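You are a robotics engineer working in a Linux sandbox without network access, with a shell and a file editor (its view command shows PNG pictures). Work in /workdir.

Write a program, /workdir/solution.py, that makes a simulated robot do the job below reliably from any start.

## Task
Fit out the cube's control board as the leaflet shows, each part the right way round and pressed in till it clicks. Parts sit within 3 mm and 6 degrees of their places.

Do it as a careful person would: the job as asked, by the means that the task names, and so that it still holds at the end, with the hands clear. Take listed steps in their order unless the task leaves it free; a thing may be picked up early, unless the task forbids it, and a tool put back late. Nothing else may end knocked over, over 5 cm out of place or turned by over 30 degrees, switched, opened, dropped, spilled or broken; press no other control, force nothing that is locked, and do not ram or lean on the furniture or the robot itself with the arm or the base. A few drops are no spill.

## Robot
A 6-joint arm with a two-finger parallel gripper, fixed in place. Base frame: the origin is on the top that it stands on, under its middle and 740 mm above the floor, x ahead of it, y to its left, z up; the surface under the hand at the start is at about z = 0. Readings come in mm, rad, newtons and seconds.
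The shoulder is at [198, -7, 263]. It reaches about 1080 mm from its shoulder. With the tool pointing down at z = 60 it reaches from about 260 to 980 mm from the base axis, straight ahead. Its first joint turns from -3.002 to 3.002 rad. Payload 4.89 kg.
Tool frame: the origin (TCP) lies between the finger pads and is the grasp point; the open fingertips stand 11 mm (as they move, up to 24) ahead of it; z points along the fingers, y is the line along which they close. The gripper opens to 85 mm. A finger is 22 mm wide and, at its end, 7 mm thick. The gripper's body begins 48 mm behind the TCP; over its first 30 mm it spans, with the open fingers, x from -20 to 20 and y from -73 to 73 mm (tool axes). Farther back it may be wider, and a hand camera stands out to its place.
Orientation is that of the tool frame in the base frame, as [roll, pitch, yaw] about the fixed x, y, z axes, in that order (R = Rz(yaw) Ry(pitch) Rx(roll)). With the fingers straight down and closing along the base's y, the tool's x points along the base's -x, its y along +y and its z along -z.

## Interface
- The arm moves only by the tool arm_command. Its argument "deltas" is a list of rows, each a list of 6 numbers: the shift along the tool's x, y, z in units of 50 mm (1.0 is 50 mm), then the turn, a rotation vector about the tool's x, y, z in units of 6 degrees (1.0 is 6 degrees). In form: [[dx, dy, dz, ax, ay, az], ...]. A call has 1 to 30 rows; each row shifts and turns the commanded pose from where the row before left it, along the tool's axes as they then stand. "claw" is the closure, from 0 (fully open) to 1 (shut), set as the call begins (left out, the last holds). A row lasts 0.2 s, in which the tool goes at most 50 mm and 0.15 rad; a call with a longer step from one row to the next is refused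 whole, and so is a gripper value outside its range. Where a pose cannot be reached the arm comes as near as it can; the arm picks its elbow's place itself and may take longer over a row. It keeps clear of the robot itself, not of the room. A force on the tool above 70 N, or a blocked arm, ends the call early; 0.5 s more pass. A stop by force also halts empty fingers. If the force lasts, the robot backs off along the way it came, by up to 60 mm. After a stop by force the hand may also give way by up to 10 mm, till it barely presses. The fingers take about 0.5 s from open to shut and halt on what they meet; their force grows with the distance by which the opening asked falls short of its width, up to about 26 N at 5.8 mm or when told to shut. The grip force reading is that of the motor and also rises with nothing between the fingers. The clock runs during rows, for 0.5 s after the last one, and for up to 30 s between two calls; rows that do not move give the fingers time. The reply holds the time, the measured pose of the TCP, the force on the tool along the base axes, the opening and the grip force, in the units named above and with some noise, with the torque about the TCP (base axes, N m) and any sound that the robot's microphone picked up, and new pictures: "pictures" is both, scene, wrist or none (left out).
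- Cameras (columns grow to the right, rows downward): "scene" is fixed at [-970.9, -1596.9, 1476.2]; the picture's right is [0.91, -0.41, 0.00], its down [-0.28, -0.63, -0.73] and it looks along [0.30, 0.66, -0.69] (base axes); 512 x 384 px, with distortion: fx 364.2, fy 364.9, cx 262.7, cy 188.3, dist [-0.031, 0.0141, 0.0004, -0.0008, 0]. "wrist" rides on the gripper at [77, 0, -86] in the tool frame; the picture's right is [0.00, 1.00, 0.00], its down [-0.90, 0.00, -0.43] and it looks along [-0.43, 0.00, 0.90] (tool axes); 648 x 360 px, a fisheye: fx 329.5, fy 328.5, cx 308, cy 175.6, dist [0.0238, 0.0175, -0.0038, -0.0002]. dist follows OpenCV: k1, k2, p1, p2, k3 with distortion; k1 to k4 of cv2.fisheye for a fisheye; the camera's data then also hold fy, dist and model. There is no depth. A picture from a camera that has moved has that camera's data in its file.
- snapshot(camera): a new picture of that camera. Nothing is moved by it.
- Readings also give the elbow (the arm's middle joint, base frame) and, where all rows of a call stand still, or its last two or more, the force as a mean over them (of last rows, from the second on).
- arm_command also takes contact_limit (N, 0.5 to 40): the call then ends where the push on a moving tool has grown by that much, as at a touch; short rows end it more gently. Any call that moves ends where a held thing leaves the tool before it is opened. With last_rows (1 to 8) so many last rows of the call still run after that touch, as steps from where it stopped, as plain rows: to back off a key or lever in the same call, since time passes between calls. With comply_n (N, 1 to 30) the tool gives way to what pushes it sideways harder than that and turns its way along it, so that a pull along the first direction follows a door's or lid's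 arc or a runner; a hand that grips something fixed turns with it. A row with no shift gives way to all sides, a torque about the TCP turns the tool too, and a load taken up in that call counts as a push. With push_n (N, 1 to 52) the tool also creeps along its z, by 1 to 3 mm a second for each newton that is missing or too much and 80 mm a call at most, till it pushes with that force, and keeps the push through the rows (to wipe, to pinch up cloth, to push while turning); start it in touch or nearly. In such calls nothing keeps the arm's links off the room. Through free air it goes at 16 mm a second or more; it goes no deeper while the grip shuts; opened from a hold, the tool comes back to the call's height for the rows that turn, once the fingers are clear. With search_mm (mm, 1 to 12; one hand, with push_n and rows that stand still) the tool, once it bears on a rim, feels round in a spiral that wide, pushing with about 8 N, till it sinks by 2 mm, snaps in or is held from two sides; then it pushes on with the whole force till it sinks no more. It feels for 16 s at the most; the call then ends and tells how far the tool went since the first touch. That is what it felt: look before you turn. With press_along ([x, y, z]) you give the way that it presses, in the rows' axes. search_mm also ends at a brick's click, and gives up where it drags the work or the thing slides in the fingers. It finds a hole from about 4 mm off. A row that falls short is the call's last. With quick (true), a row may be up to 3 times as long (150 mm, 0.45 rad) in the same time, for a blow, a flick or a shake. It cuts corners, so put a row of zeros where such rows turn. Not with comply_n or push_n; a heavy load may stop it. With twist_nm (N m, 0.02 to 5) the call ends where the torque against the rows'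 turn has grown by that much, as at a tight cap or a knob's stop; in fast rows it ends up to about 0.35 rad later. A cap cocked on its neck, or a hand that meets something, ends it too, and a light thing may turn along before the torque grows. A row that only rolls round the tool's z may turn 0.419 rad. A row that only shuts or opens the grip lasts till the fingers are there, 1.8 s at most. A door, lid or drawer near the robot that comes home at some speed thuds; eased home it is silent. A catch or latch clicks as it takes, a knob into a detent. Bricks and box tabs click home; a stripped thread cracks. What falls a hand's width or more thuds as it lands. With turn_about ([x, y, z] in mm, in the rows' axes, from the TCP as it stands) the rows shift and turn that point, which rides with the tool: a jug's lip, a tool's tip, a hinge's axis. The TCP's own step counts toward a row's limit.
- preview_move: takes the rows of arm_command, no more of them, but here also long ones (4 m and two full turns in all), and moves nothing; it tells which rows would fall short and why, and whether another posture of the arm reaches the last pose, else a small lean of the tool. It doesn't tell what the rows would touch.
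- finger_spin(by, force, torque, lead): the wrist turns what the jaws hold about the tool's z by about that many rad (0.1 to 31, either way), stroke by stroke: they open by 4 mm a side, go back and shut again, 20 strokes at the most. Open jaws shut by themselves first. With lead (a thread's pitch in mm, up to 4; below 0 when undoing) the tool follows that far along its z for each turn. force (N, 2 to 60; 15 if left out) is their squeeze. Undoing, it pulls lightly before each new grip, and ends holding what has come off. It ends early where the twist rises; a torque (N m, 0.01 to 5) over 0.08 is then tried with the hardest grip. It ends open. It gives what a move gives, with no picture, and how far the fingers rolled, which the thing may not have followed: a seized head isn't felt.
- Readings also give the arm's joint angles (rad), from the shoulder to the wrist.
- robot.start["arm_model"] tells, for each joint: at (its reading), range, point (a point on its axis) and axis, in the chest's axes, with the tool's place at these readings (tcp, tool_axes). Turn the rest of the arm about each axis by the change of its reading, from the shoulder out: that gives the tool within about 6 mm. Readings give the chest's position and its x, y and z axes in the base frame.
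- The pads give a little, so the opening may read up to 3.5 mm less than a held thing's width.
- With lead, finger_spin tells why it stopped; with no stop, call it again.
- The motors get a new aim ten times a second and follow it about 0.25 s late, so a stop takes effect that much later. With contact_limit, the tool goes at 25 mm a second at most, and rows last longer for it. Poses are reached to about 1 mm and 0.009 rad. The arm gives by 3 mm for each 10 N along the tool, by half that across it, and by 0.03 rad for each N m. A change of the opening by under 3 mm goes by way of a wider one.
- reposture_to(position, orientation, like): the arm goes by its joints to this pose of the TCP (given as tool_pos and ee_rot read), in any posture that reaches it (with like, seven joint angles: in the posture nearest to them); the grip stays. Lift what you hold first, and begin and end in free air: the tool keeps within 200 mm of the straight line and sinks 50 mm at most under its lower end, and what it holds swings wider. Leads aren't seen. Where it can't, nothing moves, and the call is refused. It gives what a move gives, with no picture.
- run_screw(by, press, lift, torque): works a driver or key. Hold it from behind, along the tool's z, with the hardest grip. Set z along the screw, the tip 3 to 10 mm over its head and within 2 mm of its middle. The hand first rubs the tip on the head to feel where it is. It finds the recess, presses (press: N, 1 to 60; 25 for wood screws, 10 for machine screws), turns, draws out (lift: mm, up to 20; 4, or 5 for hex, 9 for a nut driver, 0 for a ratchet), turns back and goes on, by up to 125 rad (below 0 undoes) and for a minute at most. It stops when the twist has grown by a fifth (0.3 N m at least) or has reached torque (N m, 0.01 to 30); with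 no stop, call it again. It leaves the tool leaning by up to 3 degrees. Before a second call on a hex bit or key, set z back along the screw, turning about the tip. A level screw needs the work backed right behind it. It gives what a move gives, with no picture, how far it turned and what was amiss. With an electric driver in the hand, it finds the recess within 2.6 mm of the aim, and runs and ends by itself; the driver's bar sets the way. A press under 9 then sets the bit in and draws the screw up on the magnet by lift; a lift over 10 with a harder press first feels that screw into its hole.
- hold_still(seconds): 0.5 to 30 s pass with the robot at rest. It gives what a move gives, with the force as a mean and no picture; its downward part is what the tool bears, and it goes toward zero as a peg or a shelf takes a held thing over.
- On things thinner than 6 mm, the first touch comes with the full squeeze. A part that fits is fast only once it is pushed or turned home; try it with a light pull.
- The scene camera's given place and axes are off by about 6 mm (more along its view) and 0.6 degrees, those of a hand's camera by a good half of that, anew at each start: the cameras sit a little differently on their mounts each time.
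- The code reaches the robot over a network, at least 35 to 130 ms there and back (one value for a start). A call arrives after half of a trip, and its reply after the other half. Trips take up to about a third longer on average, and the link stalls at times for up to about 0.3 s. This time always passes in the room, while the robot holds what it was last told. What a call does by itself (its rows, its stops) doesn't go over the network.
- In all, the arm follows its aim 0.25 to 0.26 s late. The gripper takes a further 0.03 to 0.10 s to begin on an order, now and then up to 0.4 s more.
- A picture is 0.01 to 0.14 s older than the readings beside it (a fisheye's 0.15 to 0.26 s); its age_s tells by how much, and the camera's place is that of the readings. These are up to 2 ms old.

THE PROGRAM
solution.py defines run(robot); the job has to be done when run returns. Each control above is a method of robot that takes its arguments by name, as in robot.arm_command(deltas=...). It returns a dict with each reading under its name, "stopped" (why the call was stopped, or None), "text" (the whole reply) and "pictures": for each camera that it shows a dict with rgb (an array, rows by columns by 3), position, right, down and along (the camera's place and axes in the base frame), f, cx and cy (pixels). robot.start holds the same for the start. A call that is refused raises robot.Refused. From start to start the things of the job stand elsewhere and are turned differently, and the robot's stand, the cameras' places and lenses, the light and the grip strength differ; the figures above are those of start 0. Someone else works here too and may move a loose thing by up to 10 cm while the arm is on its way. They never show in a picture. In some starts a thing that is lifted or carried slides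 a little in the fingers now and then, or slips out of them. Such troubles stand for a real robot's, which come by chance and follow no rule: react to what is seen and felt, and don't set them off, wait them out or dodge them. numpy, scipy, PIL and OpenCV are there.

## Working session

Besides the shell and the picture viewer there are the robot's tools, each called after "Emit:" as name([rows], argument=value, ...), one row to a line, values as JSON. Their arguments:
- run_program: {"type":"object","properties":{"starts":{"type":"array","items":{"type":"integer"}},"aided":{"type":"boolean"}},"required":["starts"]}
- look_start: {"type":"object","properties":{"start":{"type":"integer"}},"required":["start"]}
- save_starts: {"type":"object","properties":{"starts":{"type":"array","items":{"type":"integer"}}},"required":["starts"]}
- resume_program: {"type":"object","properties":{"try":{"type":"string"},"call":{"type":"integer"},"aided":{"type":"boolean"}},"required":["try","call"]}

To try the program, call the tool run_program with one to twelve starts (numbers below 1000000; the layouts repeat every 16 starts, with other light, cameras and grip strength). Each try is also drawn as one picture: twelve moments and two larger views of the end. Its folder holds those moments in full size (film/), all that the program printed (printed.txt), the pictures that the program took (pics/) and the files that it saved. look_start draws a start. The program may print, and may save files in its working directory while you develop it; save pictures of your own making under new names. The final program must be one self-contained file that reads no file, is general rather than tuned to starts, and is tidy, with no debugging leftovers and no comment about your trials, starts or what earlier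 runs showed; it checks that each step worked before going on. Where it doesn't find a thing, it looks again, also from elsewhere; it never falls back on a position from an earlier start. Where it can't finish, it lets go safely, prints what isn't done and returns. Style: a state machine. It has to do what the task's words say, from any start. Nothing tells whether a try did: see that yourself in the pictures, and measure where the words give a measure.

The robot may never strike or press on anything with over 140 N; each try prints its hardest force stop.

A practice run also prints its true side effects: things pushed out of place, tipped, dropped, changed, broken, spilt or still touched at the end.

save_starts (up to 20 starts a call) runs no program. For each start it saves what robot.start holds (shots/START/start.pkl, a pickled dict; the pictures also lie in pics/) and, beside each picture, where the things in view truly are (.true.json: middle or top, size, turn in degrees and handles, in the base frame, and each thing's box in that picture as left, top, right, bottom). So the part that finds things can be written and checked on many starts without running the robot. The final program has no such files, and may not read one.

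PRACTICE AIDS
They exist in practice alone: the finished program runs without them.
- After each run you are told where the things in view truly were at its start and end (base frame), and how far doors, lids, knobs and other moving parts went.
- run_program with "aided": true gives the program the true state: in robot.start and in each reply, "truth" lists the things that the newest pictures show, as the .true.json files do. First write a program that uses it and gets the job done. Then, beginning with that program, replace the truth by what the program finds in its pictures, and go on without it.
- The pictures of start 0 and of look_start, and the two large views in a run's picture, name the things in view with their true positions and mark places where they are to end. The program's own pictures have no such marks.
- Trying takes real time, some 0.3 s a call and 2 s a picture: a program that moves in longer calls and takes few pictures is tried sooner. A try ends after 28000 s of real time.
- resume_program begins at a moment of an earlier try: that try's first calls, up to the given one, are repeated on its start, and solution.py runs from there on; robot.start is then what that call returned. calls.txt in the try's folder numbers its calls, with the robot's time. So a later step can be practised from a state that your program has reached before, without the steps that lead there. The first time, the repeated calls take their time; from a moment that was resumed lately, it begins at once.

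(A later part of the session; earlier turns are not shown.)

```bash
cd /workdir; ls; ls src dev; cat build.sh; cat src/10_geometry.py src/20_things.py
```

```text
__pycache__
build.sh
dev
pics
runs
shots
solution.py
src
start0
dev:
a.txt
ba0.py
cal0.npy
cal1.npz
cal1.py
cam0.py
cols.pkl
cols.py
cols2.py
crop.py
dims1.py
dims2.py
dims3.py
dv.py
fing.py
fitcol.py
layouts.py
lib0.py
mont.py
o1.py
showlog.py
sol.py
t_survey.py
tab0.py
tops.py
truth.json
vis0.py

src:
10_geometry.py
20_things.py
25_colours.py
30_body.py
40_camera.py
50_finding.py
#!/bin/sh
# build.sh [dev-file]: dev/sol.py is the plain program; solution.py gets the dev hooks appended if given
cd /workdir; cat src/*.py > dev/sol.py; cat src/*.py $1 > solution.py; python -m py_compile solution.py
"""Fits out the cube's control board in the order of the leaflet.

A state machine (class Job, at the end) surveys the table with the wrist camera, calibrates that
camera on the board, and then takes each part through look, pick, carry, insert, press and check.
Lengths are in mm. A pose is a 4 x 4 matrix in the base frame unless its name says otherwise.
"""
import functools
import itertools
from collections import namedtuple

import cv2
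import numpy as np
from scipy.optimize import least_squares
from scipy.spatial import ConvexHull
from scipy.spatial.transform import Rotation

F32 = np.float32
UP = np.array([0., 0., 1.])


# ------------------------------------------------------------------------------------ geometry

def shifted(x=0., y=0., z=0.):
    pose = np.eye(4)
    pose[:3, 3] = x, y, z
    return pose


def turned(axis, degrees):
    i, j = {'x': (1, 2), 'y': (2, 0), 'z': (0, 1)}[axis]
    c, s = np.cos(np.radians(degrees)), np.sin(np.radians(degrees))
    pose = np.eye(4)
    pose[i, i], pose[i, j], pose[j, i], pose[j, j] = c, -s, s, c
    return pose


def flat_pose(x, y, yaw):
    return shifted(x, y) @ turned('z', yaw)


def twisted(shift, rotation_vector):
    pose = shifted(*shift)
    pose[:3, :3] = cv2.Rodrigues(np.asarray(rotation_vector, float))[0]
    return pose


def inverse(pose):
    return np.linalg.inv(pose)


def apply(pose, points):
    return np.asarray(points) @ pose[:3, :3].T + pose[:3, 3]


def length(vectors):
    return np.sqrt(np.square(vectors).sum(-1))


def unit(vector):
    return vector / length(vector)


def yaw_of(pose):
    return np.degrees(np.arctan2(pose[1, 0], pose[0, 0]))


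def angle_between(a, b):
    """The turn from one pose to another, in degrees."""
    return np.degrees(np.arccos(np.clip((np.sum(a[:3, :3] * b[:3, :3]) - 1) / 2, -1, 1)))


def grid(xs, ys, z=0.):
    x, y = np.meshgrid(xs, ys)
    return np.dstack([x, y, np.full(x.shape, z, float)])


def blur(image, sigma):
    return cv2.GaussianBlur(image, (0, 0), sigma)


POINTING_DOWN = turned('y', 180)
CORNERS = np.array(list(itertools.product((0, 1), repeat=3)))
Solid = namedtuple('Solid', 'paint round low high')


def box(paint, width, depth, bottom, top, x=0., y=0.):
    return Solid(paint, False, (x - width / 2, y - depth / 2, bottom), (x + width / 2, y + depth / 2, top))


def rod(paint, diameter, bottom, top, x=0., y=0.):
    return box(paint, diameter, diameter, bottom, top, x, y)._replace(round=True)


class Shape:
    """A thing made of boxes and upright rods, in its own frame."""

    def __init__(self, *solids):
        self.solids = solids
        self.low = np.array([s.low for s in solids], float)
        self.high = np.array([s.high for s in solids], float)
        self.corners = self.low[:, None] + CORNERS * (self.high - self.low)[:, None]
        self.middle = (self.low.min(0) + self.high.max(0)) / 2
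        self.radius = length(self.corners - self.middle).max()


# -------------------------------------------------------------------------------- the job's things
# Every part's frame has its origin under its plug and, once the part is seated, the board's axes:
# x to the right and y upward in the leaflet's view from above.

TABLE_SIZE = np.array([1200., 800.])
BOARD_TOP, HOLDER_TOP = 16.6, 10.


def shell(paint, width, depth, x=0., y=0., keyed=False, height=8.):
    """The socket for a plug of this width and depth; a keyed one has a gap in its wall at +y."""
    wall, inner = 1.6, width + .8
    far_wall = [(inner / 2 - 2, side * (inner / 4 + 1)) for side in (-1, 1)] if keyed else [(inner, 0)]
    return ([box(paint, wall, depth + 4, 0, height, x + side * (inner + wall) / 2, y) for side in (-1, 1)]
            + [box(paint, size, wall, 0, height, x + at, y + depth / 2 + 1.2) for size, at in far_wall]
            + [box(paint, inner, wall, 0, height, x, y - depth / 2 - 1.2), box('black', inner, depth + .8, 0, .1, x, y)])


class Kind:
    """A sort of part. body is the solid that the fingers hold, crown the point that is pressed."""

    def __init__(self, name, body, others, socket, places, crown, seat=0., symmetry=1):
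        self.name, self.body, self.places, self.seat = name, body, places, seat
        self.turns = [turned('z', 360 * i / symmetry) for i in range(symmetry)]
        self.shape, self.socket, self.crown = Shape(body, *others), Shape(*socket), np.array(crown, float)
        self.travel = self.socket.high[:, 2].max() - seat

    def resting(self, tilt):
        """The pose in which the part, tilted like this, rests on z = 0 with its middle over the origin."""
        x, y, _ = apply(tilt, self.shape.middle)
        return shifted(-x, -y, -apply(tilt, self.shape.corners)[..., 2].min()) @ tilt

    def rests(self):
        """The ways in which the part can lie: the faces of its hull that have its middle over them."""
        points = self.shape.corners.reshape(-1, 3)
        weight = (self.shape.middle + self.shape.corners[0].mean(0)) / 2
        rests = []
        for *normal, offset in sorted(ConvexHull(points).equations.tolist(), key=lambda plane: -np.dot(plane, (*weight, 1))):
            tilt = turned('x', np.degrees(np.arccos(-normal[2]))) @ turned('z', np.degrees(np.arctan2(-normal[0], 1e-9 - normal[1])))
            face = cv2.convexHull(apply(tilt, points[points @ normal + offset > -.15])[:, :2].astype(F32))
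            known = any((rest @ turn)[2, :3] @ normal < -.985 for rest in rests for turn in self.turns)
            if not known and cv2.pointPolygonTest(face, apply(tilt, weight)[:2].tolist(), True) > 1:
                rests.append(self.resting(tilt))
        return rests


def module(name, paint, size, half_pitch, lengths, fittings, places, crown, crosswise=False):
    """A small circuit board on a long and a short header."""
    headers = [(5, n, side * half_pitch, 0) for n, side in zip(lengths, (-1, 1))]
    if crosswise:
        headers = [(depth, width, 0, -x) for width, depth, x, _ in headers]
    feet = [box('black', width - .4, depth - .4, 0, 9.5, x, y) for width, depth, x, y in headers]
    sockets = [solid for header in headers for solid in shell('black', *header)]
    return Kind(name, box(paint, *size, 9.5, 11.05), feet + fittings, sockets, places, crown)


def capacitor(diameter, top, y):
    return [rod('black', diameter, 11, top - .1, 0, y), rod('steel', diameter, top - .1, top, 0, y)]


def terminal_block(name, paint, poles, places):
    others = [box(paint, 5 * poles - .3, 6.7, 0, 9.4), box(paint, 3, 1.8, 1, 9.4, 0, 4.25)]
    for x in 5 * (np.arange(poles) - (poles - 1) / 2):
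        others += [rod('steel', 3.6, 23.9, 23.91, x, -2), box('black', 3.2, .01, 11.8, 16.8, x, -7.9)]
    return Kind(name, box(paint, 5 * poles + 1.9, 13.8, 9.4, 23.9, 0, -1), others,
                shell('white', 5 * poles, 7, keyed=True), places, (0, 0, 24))


def row(y):
    return [(x, y) for x in (-122, -76, -30)]


KINDS = (  # in the order of the leaflet's steps
    module('processor', 'charcoal', (31.6, 58), 11, (48, 36),
           [box('steel', 16, 22, 11, 14.3, 0, 11.8), box('steel', 9, 8, 11, 14.2, 0, -25), box('black', 8, 8, 11, 12.3, 0, -9)],
           [(72, -14)], (0, 0, 14.3)),
    module('gyro', 'purple', (25.8, 25.7), 8, (18, 10),
           [box('black', 8.2, 8.2, 11, 13.3, 0, -1.9), box('white', 5.6, 2, 11, 11.1, 0, 7.3), box('white', 2.6, 2.6, 11, 11.1, 0, 9.6)],
           [(22, -54)], (0, 0, 13.5)),
    module('regulator', 'green', (27.8, 45.7), 9, (36, 24),
           [box('charcoal', 12.2, 12.2, 11, 18.2), *capacitor(7.6, 22.2, 15), *capacitor(7.6, 22.2, -15)],
           [(22, 12)], (0, 0, 18.2)),
    module('display', 'white', (37.8, 37.9), 13.5, (28, 16),
           [box('charcoal', 35, 23.6, 11, 15, 0, 4.2), box('orange', 12, 9, 11, 11.3, 0, -12)],
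           [(119, -48)], (0, 0, 15), crosswise=True),
    module('radio', 'blue', (25.8, 39.8), 8, (26, 16), [box('steel', 11, 17.9, 11, 14.4, 0, -4)], [(121, 46)], (0, 0, 14.4)),
    module('driver', 'red', (27.8, 35.8), 9, (28, 18),
           [box('fins', 12.9, 18.4, 11, 13.2, 0, -5.2), *capacitor(6.2, 20, 11.4)]
           + [box('fins', 1.15, 18.4, 13.2, 25, 2.93 * i, -5.2) for i in range(-2, 3)], row(-8), (0, 0, 25)),
    Kind('fuse', box('yellow', 18.4, 3.9, 8.3, 18.5), [box('yellow', 18.8, 5.3, 18.5, 21), box('steel', 14.5, 1.5, 0, 8.3)],
         shell('white', 14.8, 1.5), row(36), (0, 0, 21), symmetry=2),
    terminal_block('green block', 'lime', 3, row(68)),
    Kind('relay', box('teal', 19.7, 15.5, 9.4, 26), [box('black', 13.8, 10.2, 0, 9.4), box('black', 3, 1.8, 1, 9.4, 0, 6)],
         shell('white', 14.3, 10.5, keyed=True), [(72, 62)], (0, 0, 26)),
    terminal_block('orange block', 'orange', 2, [(22, 68)]),
    Kind('knob', rod('grey', 18.2, .01, 15.8), [rod('black', 6.5, 0, .01)],
         [box('steel', 13.8, 13.8, 0, 6.8), rod('steel', 8.5, 6.8, 9.4), rod('steel', 5, 9.4, 21)],
         row(-58), (0, 0, 16), seat=10.4, symmetry=12),
)
PROCESSOR, GYRO, REGULATOR, DISPLAY, RADIO, DRIVER, FUSE, GREEN_BLOCK, RELAY, ORANGE_BLOCK, KNOB = KINDS


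def moved(solid, x, y, z):
    return solid._replace(low=np.add(solid.low, (x, y, z)), high=np.add(solid.high, (x, y, z)))


BOARD = Shape(box('green', 290, 170, 15, BOARD_TOP), box('grey', 304, 184, 0, 5),
              *[moved(solid, *place, BOARD_TOP) for kind in KINDS for place in kind.places for solid in kind.socket.solids])
POCKETS = ([(FUSE, x, -45) for x in (-42, 0, 42)] + [(GREEN_BLOCK, x, 0) for x in (-42, 0, 42)]
           + [(ORANGE_BLOCK, -42, 45), (RELAY, 42, 45)])
HOLDER = Shape(box('tray', 128, 136, 0, HOLDER_TOP),
               *[moved(solid, x, y, 9)._replace(paint='tray') for kind, x, y in POCKETS for solid in kind.socket.solids[:-1]])
LEAFLET = Shape(box('white', 420, 160, 0, 325, 0, 80))  # the panel and the space under it, from its front edge
LEAFLET_LEAN = turned('x', -35)
```

```bash
cd /workdir; cat src/25_colours.py src/30_body.py src/40_camera.py
```

```text
# ------------------------------------------------------------------------------------- colours

TABLE_COLOUR = np.array([110., 138., 158.])
PAINTS = {  # in deep shade, in half light, in full light and in glare
    'table': ((42, 53, 59), (75, 94, 106), (130, 161, 184), (170, 198, 220)),
    'tray': ((15, 15, 15), (50, 50, 50), (85, 85, 86), (110, 110, 112)),
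    'black': ((0, 0, 0), (4, 4, 4), (50, 50, 50), (95, 95, 98)),
    'charcoal': ((0, 0, 0), (12, 12, 12), (75, 75, 75), (240, 240, 240)),
    'grey': ((45, 49, 50), (105, 107, 108), (170, 170, 171), (210, 210, 210)),
    'steel': ((55, 55, 52), (135, 134, 130), (330, 335, 345), (380, 385, 410)),
    'fins': ((60, 35, 33), (120, 106, 104), (220, 218, 218), (350, 355, 370)),
    'white': ((80, 80, 76), (165, 163, 155), (275, 275, 272), (350, 355, 370)),
    'green': ((8, 30, 14), (24, 68, 35), (62, 106, 71), (215, 230, 218)),
    'lime': ((18, 52, 27), (45, 104, 56), (82, 162, 95), (170, 220, 178)),
    'teal': ((12, 42, 48), (28, 84, 94), (64, 152, 166), (185, 225, 236)),
    'blue': ((15, 32, 70), (36, 62, 118), (84, 102, 146), (200, 208, 232)),
    'purple': ((42, 22, 62), (80, 48, 112), (110, 80, 142), (215, 205, 230)),
    'red': ((55, 14, 12), (110, 33, 30), (148, 68, 66), (235, 205, 206)),
    'orange': ((60, 32, 12), (130, 72, 28), (226, 130, 64), (275, 215, 175)),
    'yellow': ((70, 60, 12), (145, 121, 26), (218, 181, 54), (275, 252, 190)),
}
SHADE_AXES = (np.arange(-1.3, 1.5, .025), np.arange(-1.8, 1.1, .025), np.arange(3, 6.1, .1))


def shade_of(colours):
    """Red against green, blue against green and brightness, all as logarithms."""
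    red, green, blue = np.moveaxis(np.log(colours + 20), -1, 0)
    return red - green, blue - green, np.log(colours.mean(-1) + 20)


def shade_index(colours):
    return tuple(np.clip((value - axis[0]) / (axis[1] - axis[0]) + .5, 0, len(axis) - 1).astype(int)
                 for value, axis in zip(shade_of(colours), SHADE_AXES))


@functools.lru_cache(maxsize=None)
def likeness_table(paint):
    """How like this paint each shade is, from 0 to 1."""
    table = np.zeros([len(axis) for axis in SHADE_AXES], F32)
    for light in np.linspace(0, 3, 37):
        shade = shade_of(np.array([np.interp(light, range(4), channel) for channel in zip(*PAINTS[paint])]))
        hue_play = .055 + .12 * np.hypot(*shade[:2]) * (paint != 'table') + .06 * max(0, 4.8 - shade[2])
        a, b, c = (np.exp(-.5 * abs((axis - value) / play) ** 3 / 1.5).astype(F32)
                   for axis, value, play in zip(SHADE_AXES, shade, (hue_play, hue_play, .15)))
        np.maximum(table, F32(np.interp(light, range(4), (.7, 1, 1, .55))) * a[:, None, None] * b[:, None] * c, out=table)
    return table


def likeness(colours, paint):
    return likeness_table(paint)[shade_index(colours)]


# ------------------------------------------------------------------------------- the robot's body

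SHOULDER = np.array([60., 0., 263.])
UPPER_ARM, FOREARM, SIDESTEP, WRIST, HAND = 425., 392., 134., 100., 242.
JOINT_LOW = np.array([-2.4, -1.0, .25, -1.12, -2.75, -3.0])
JOINT_HIGH = np.array([2.4, 1.9, 2.83, 4.73, 2.75, 3.0])
CAMERA = shifted(77, 0, -86) @ turned('y', -25.5) @ turned('z', 90)
PLATE = box('black', 266, 345, 68, 100, 17, -39.5)
MAST_PLACE, MAST_RADIUS = np.array([-85., -168.]), 30
MAST_CENTRES = np.array([(*MAST_PLACE, z) for z in range(100, 700, 25)])


def arm_points(joints):
    """Elbow, forearm's end and wrist, and the axes of the last three joints, for one or many postures."""
    base, shoulder, elbow, first, second, _ = np.moveaxis(np.asarray(joints), -1, 0)[..., None]
    ahead = np.cos(base) * (1, 0, 0) + np.sin(base) * (0, 1, 0)
    side = np.cos(base) * (0, 1, 0) - np.sin(base) * (1, 0, 0)
    at_elbow = SHOULDER + UPPER_ARM * (np.sin(shoulder) * ahead + np.cos(shoulder) * UP)
    at_end = at_elbow + FOREARM * (np.sin(shoulder + elbow) * ahead + np.cos(shoulder + elbow) * UP)
    pitch = shoulder + elbow - first
    back = np.sin(pitch) * UP - np.cos(pitch) * ahead
    along = np.cos(second) * side - np.sin(second) * (np.sin(pitch) * ahead + np.cos(pitch) * UP)
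    return at_elbow, at_end, at_end + SIDESTEP * side - WRIST * back, side, back, along


def tool_pose(joints):
    _, _, wrist, _, back, along = arm_points(joints)
    roll = np.asarray(joints)[..., 5:]
    x = np.cos(roll) * back + np.sin(roll) * np.cross(along, back)
    pose = np.zeros(roll.shape[:-1] + (4, 4))
    pose[..., :3, :] = np.stack([x, np.cross(along, x), along, wrist + HAND * along], -1)
    pose[..., 3, 3] = 1
    return pose


def joints_for(pose, flip):
    """Joint angles for one or many tool poses, with the wrist bent one way (1) or the other (-1); NaN if none."""
    along, x = pose[..., :3, 2], pose[..., :3, 0]
    wrist = pose[..., :3, 3] - HAND * along - SHOULDER
    with np.errstate(invalid='ignore', divide='ignore'):
        base = np.arctan2(wrist[..., 1], wrist[..., 0]) - np.arcsin(SIDESTEP / length(wrist[..., :2]))
        ahead = np.stack([np.cos(base), np.sin(base), 0 * base], -1)
        second = flip * np.arccos(along[..., 1] * ahead[..., 0] - along[..., 0] * ahead[..., 1])
        pitch = np.arctan2(-flip * (along * ahead).sum(-1), -flip * along[..., 2])
        out, height = (wrist * ahead).sum(-1) - WRIST * np.cos(pitch), wrist[..., 2] + WRIST * np.sin(pitch)
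        elbow = np.arccos((out ** 2 + height ** 2 - UPPER_ARM ** 2 - FOREARM ** 2) / (2 * UPPER_ARM * FOREARM))
        shoulder = np.arctan2(out, height) - np.arctan2(FOREARM * np.sin(elbow), UPPER_ARM + FOREARM * np.cos(elbow))
        first = (shoulder + elbow - pitch + 1.33) % (2 * np.pi) - 1.33
    back = np.sin(pitch)[..., None] * UP - np.cos(pitch)[..., None] * ahead
    roll = np.arctan2(-(back * pose[..., :3, 1]).sum(-1), (back * x).sum(-1))
    return np.stack([base, shoulder, elbow, first, second, roll], -1)


def within_range(joints):
    """Whether the joints are within their ranges and the wrist is away from its straight position."""
    return ((joints > JOINT_LOW) & (joints < JOINT_HIGH)).all(-1) & (abs(joints[..., 4]) > .35)


# The links as rows of balls: base column, shoulder, upper arm, elbow, forearm and three wrist links.
LINKS = ([72] * 4, [72] * 2, [58] * 9, [66] * 2, [68, 62, 50] + [46] * 6, [52] * 3, [54] * 3, [50] * 4)
LINK_RADII = np.concatenate(LINKS).astype(float)
LINK_INDEX = np.repeat(np.arange(len(LINKS)), [len(link) for link in LINKS])


def link_centres(joints):
    elbow, end, wrist, side, back, along = arm_points(joints)
    shoulder = np.broadcast_to(SHOULDER, side.shape)
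    spans = ((shoulder - 140 * UP, shoulder + 10 * UP), (shoulder + 80 * side, shoulder + 150 * side),
             (shoulder + 138 * side, elbow + 138 * side), (elbow + 150 * side, elbow + 75 * side),
             (elbow + 7 * side, end + 7 * side), (end - 12 * side, end + 90 * side),
             (end + SIDESTEP * side + 24 * back, wrist - 15 * back), (wrist - 20 * along, wrist + 100 * along))
    return np.concatenate([np.linspace(a, b, len(link), axis=-2) for (a, b), link in zip(spans, LINKS)], -2)


def fingertip(opening):
    """How far the fingertips stand ahead of the TCP."""
    return np.sqrt(57.5 ** 2 - (opening / 2 - 5.7) ** 2) - 33.2


def finger_solids(opening):
    """Pads, their brackets and the linkage of both fingers, in the tool frame."""
    tip, half = fingertip(opening), opening / 2
    pieces = [(11, half, half + 7.5, tip - 37.5, tip), (7.5, half + 7, half + 13, tip - 30, tip - 5.5),
              (7.5, half + 7, half + 16, tip - 40, tip - 9), (13.5, half + 1, half + 20, tip - 52, tip - 36),
              (19.5, half + 1, half + 15, tip - 56, tip - 38)]
    for share in (0, .33, .67, 1):
        y, z = half + 25.5 + share * (30 - .85 * half), tip - 51 - share * (13 + tip + .5 * half)
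        pieces.append((13.5, y - 7, y + 6.5, z - 9, z + 6))
        y, z = half + 7.5 + share * (5.7 - half), tip - 52 - share * (22 + tip)
        pieces.append((19.5, y - 7, y + 7, z - 7, z + 7))
    return [box('black', 2 * x, outer - inner, bottom, top, 0, side * (inner + outer) / 2)
            for x, inner, outer, bottom, top in pieces for side in (1, -1)]


PALM = (box('black', 76, 86, -140, -76), box('black', 20, 54, -130, -78, -44), box('black', 66, 36, -122, -80, 64))


def surface_points(solid, spacing):
    axes = [np.linspace(a, b, int(np.ceil((b - a) / spacing)) + 1) for a, b in zip(solid.low, solid.high)]
    points = np.stack(np.meshgrid(*axes), -1).reshape(-1, 3)
    return points[(np.isclose(points, solid.low) | np.isclose(points, solid.high)).any(1)]


@functools.lru_cache(maxsize=None)
def hand_balls(opening):
    """Points all over the hand, in the tool frame, each with the room that it is to be given."""
    fingers = finger_solids(opening)
    points = np.vstack([surface_points(solid, 4.5) for solid in fingers[:6]]
                       + [surface_points(solid, 14) for solid in fingers[6:] + list(PALM)])
    return points, np.clip((fingertip(opening) - 12 - points[:, 2]) / 14, 0, 6)


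# ------------------------------------------------------------------------------------ pictures

class Picture:
    """A wrist picture. lens holds the corrections of the camera's mount and optics, shared by all."""

    def __init__(self, data, lens, tool, joints, opening):
        self.data, self.lens, self.tool, self.joints, self.opening = data, lens, tool, joints, opening

    def camera(self, lens=None):
        lens = self.lens if lens is None else lens
        return self.tool @ CAMERA @ twisted(lens[:3], lens[3:6] / 100)

    @property
    def eye(self):
        return self.camera()[:3, 3]

    def project(self, points, lens=None):
        lens, data = self.lens if lens is None else lens, self.data
        seen = apply(inverse(self.camera(lens)), points)
        off_axis = np.maximum(length(seen[..., :2]), 1e-9)
        angle = np.minimum(np.arctan2(off_axis, seen[..., 2]), 1.7)
        spread = angle * (np.polyval([*data['dist'][::-1], 1], angle ** 2) + lens[9] / 100 * angle ** 2)
        focal = np.array([data['f'], data['fy']]) + lens[6]
        return seen[..., :2] * (spread / off_axis)[..., None] * focal + (data['cx'] + lens[7], data['cy'] + lens[8])

    def sample(self, points):
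        """The colours at a grid of points, and where these aren't hidden by the robot."""
        pixels = self.project(points).astype(F32)
        colours = cv2.remap(self.data['rgb'].astype(F32), pixels, None, cv2.INTER_CUBIC, borderMode=cv2.BORDER_REPLICATE)
        return np.maximum(colours, 0) * self.gain, cv2.remap(self.unhidden, pixels, None, cv2.INTER_NEAREST).astype(F32)

    def shows(self, points):
        pixels = self.project(points).astype(F32).reshape(1, -1, 2)
        return cv2.remap(self.unhidden, pixels, None, cv2.INTER_NEAREST).reshape(np.shape(points)[:-1]) > 0

    def unhidden(self):
        mask = np.ones(self.data['rgb'].shape[:2], np.uint8)
        bodies = [(self.tool, solid) for solid in finger_solids(self.opening)] + [(np.eye(4), PLATE)]
        for pose, solid in bodies:
            outline = self.project(apply(pose, surface_points(solid, max(np.subtract(solid.high, solid.low)) / 4)))
            cv2.fillConvexPoly(mask, cv2.convexHull(outline.round().astype(np.int32)), 0)
        centres = np.vstack([link_centres(self.joints), MAST_CENTRES])
        radii = np.r_[LINK_RADII, np.full(len(MAST_CENTRES), MAST_RADIUS + 8)]
        sizes = self.data['f'] * 1.1 * np.arcsin(np.minimum(radii / length(centres - self.eye), 1))
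        ahead = apply(inverse(self.camera()), centres)[:, 2] > 0
        for pixel, size in zip(self.project(centres[ahead]).astype(int), sizes[ahead]):
            cv2.circle(mask, pixel.tolist(), int(size), 0, -1)
        return cv2.erode(mask, np.ones((3, 3) if self.lens.any() else (15, 15)), borderValue=0)

    def gain(self):
        """Factors for red, green and blue that give the table its usual colour."""
        pixels = self.data['rgb'][::4, ::4].reshape(-1, 3).astype(F32) + 1
        red, green, blue = np.log(pixels).T
        table = (abs(blue - red - .4) < .28) & (abs(green - red - .62 * (blue - red)) < .09) & (pixels[:, 1] > 50)
        if table.mean() < .02:
            return np.ones(3, F32)
        return (TABLE_COLOUR / np.median(pixels[table], axis=0)).astype(F32)


class Patch:
    """The part of a picture round a point, as a pinhole camera aimed at that point would show it."""

    def __init__(self, picture, point, radius, step):
        camera = picture.camera()
        self.eye, self.step = camera[:3, 3], step
        along = unit(point - self.eye)
        right = unit(np.cross(camera[:3, 1], along))
        self.axes = np.array([right, np.cross(along, right), along])
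        self.size = int(2 * radius / step) | 1
        self.focal = length(point - self.eye) / step
        self.slopes = ((np.arange(self.size) - self.size // 2) / self.focal).astype(F32)
        self.rays = grid(self.slopes, self.slopes, 1) @ self.axes
        self.image, self.valid = picture.sample(self.eye + self.rays)
        self.softness = max(.6, .8 * self.focal / picture.data['f'])

    def shades(self):
        return shade_index(self.image)

    def like(self, paint):
        return likeness_table(paint)[self.shades]

    def on_level(self, row, column, z):
        ray = self.rays[row, column]
        return self.eye + ray * (z - self.eye[2]) / ray[2]

    def render(self, shape, pose):
        """For each pixel the face of the shape that it shows (3 to a solid, -1 for none), and its depth."""
        eye = apply(inverse(pose), self.eye)
        axes = (self.axes @ pose[:3, :3]).astype(F32)
        right, down, along = axes[:, :, None, None]
        rays = along + right * self.slopes + down * self.slopes[:, None]
        rays[rays == 0] = 1e-9
        corners = (shape.corners - eye) @ axes.T
        pixels = corners[..., :2] / np.maximum(corners[..., 2:], 1) * self.focal + self.size // 2
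        firsts, lasts = np.clip([pixels.min(1), pixels.max(1) + 2], 0, self.size).astype(int)
        lows, highs = (np.array([shape.low, shape.high]) - eye).astype(F32)[..., None, None]
        faces = np.full((self.size, self.size), -1)
        depth = np.full(faces.shape, 1e4, F32)
        for i in np.flatnonzero((lasts > firsts).all(1) & (corners[..., 2] > 0).any(1)):
            first, last, low, high = firsts[i], lasts[i], lows[i], highs[i]
            window = np.s_[..., first[1]:last[1], first[0]:last[0]]
            to_low, to_high = low / rays[window], high / rays[window]
            enter, leave = np.minimum(to_low, to_high), np.maximum(to_low, to_high)
            if shape.solids[i].round:
                (x, y, _), (dx, dy, _) = (low + high) / 2, rays[window]
                square, aside = dx * dx + dy * dy, dx * y - dy * x
                chord = ((high[0] - low[0]) / 2) ** 2 * square - aside ** 2
                chord, nearest = np.sign(chord) * np.sqrt(abs(chord)) / square, (dx * x + dy * y) / square
                enter[0], leave[:2] = nearest - chord, nearest + chord
                enter[1] = np.where(aside > 0, enter[0], 0)
            near = enter.max(0)
            hit = (0 < near) & (near < leave.min(0)) & (near < depth[window])
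            np.copyto(depth[window], near, where=hit)
            np.copyto(faces[window], 3 * i + np.where(enter[2] == near, 2, enter[1] == near), where=hit)
        return faces, depth

    def imitate(self, faces):
        """The picture that these faces would give, each in the colour that fits it best."""
        inside, index = faces >= 0, faces.ravel() + 1
        outside = (blur(inside.astype(F32), self.softness) < .03) * self.valid + F32(1e-5)
        reach = max(1.3 / self.step, 2.5 * self.softness)
        ground = blur(self.image * outside[..., None], reach) / blur(outside, reach)[..., None]
        areas = np.maximum(np.bincount(index, self.valid.ravel()), 1)[:, None]
        colours, imitation = np.zeros((len(areas), 3), F32), 0
        for _ in range(3):
            rest = ((self.image - imitation) * self.valid[..., None]).reshape(-1, 3)
            colours += np.stack([np.bincount(index, channel) for channel in rest.T], 1) / areas
            imitation = blur(np.where(inside[..., None], np.maximum(colours, 0)[faces + 1], ground), self.softness)
        return imitation

    def pull(self, shape, pose, frame, slack):
        """Normal equations for the shift and turn (about frame) that lay the shape's edges on the picture's."""
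        faces, depth = self.render(shape, pose)
        extra = slack / self.step
        width = np.hypot(extra, self.softness)
        imitation = blur(self.imitate(faces), extra)
        error = blur(self.image, extra) - imitation
        across, down = (cv2.Sobel(imitation, -1, 1 - k, k) / F32(8 * self.step) for k in (0, 1))
        contrast = blur((across ** 2 + down ** 2).sum(2), 2.5 * width)
        weight = self.valid / (contrast + 150) / (1 + (error ** 2).sum(2) / (contrast * (.5 + 2 * slack) + 200))
        depth = cv2.erode(depth, np.ones((int(4 * width) | 1,) * 2))
        used = depth < 1e4
        used[::2] = used[:, ::2] = False
        levers = apply(inverse(frame), self.eye + self.rays[used] * depth[used, None])
        right, below = (np.c_[np.broadcast_to(axis, levers.shape), np.cross(levers, axis)]
                        for axis in self.axes[:2] @ frame[:3, :3])
        slope = -(across[used][..., None] * right[:, None] + down[used][..., None] * below[:, None]).reshape(-1, 6)
        weighted = slope.T * np.repeat(weight[used], 3) * 12 * self.step ** 2
        return weighted @ slope, weighted @ error[used].ravel()


def fine_patch(picture, shape, pose):
    middle = apply(pose, shape.middle)
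    return Patch(picture, middle, shape.radius + 4, max(length(middle - picture.eye) / 850, shape.radius / 110))


def refine(shape, pose, patches, play, axes=np.eye(4), slacks=(1., .6, .3, .15, .15)):
    """Fits a pose to the patches. play: how far it may be off along and about the axes (mm, degrees)."""
    frame = axes.copy()
    frame[:3, 3] = apply(pose, shape.middle)
    stiffness = np.diag(np.maximum(np.r_[play[:3], np.radians(play[3:])], 1e-5) ** -2.)
    local, change = inverse(frame) @ pose, np.zeros(6)
    for slack in slacks:
        pulls = [patch.pull(shape, pose, frame @ shifted(*change[:3]), slack) for patch in patches]
        step = np.linalg.solve(sum(p[0] for p in pulls) + stiffness, sum(p[1] for p in pulls) - stiffness @ change)
        change += 1.25 * step / max(1, length(step[:3]) / 1.5, length(step[3:]) / .1)
        pose = frame @ twisted(change[:3], change[3:]) @ local
    return pose
```

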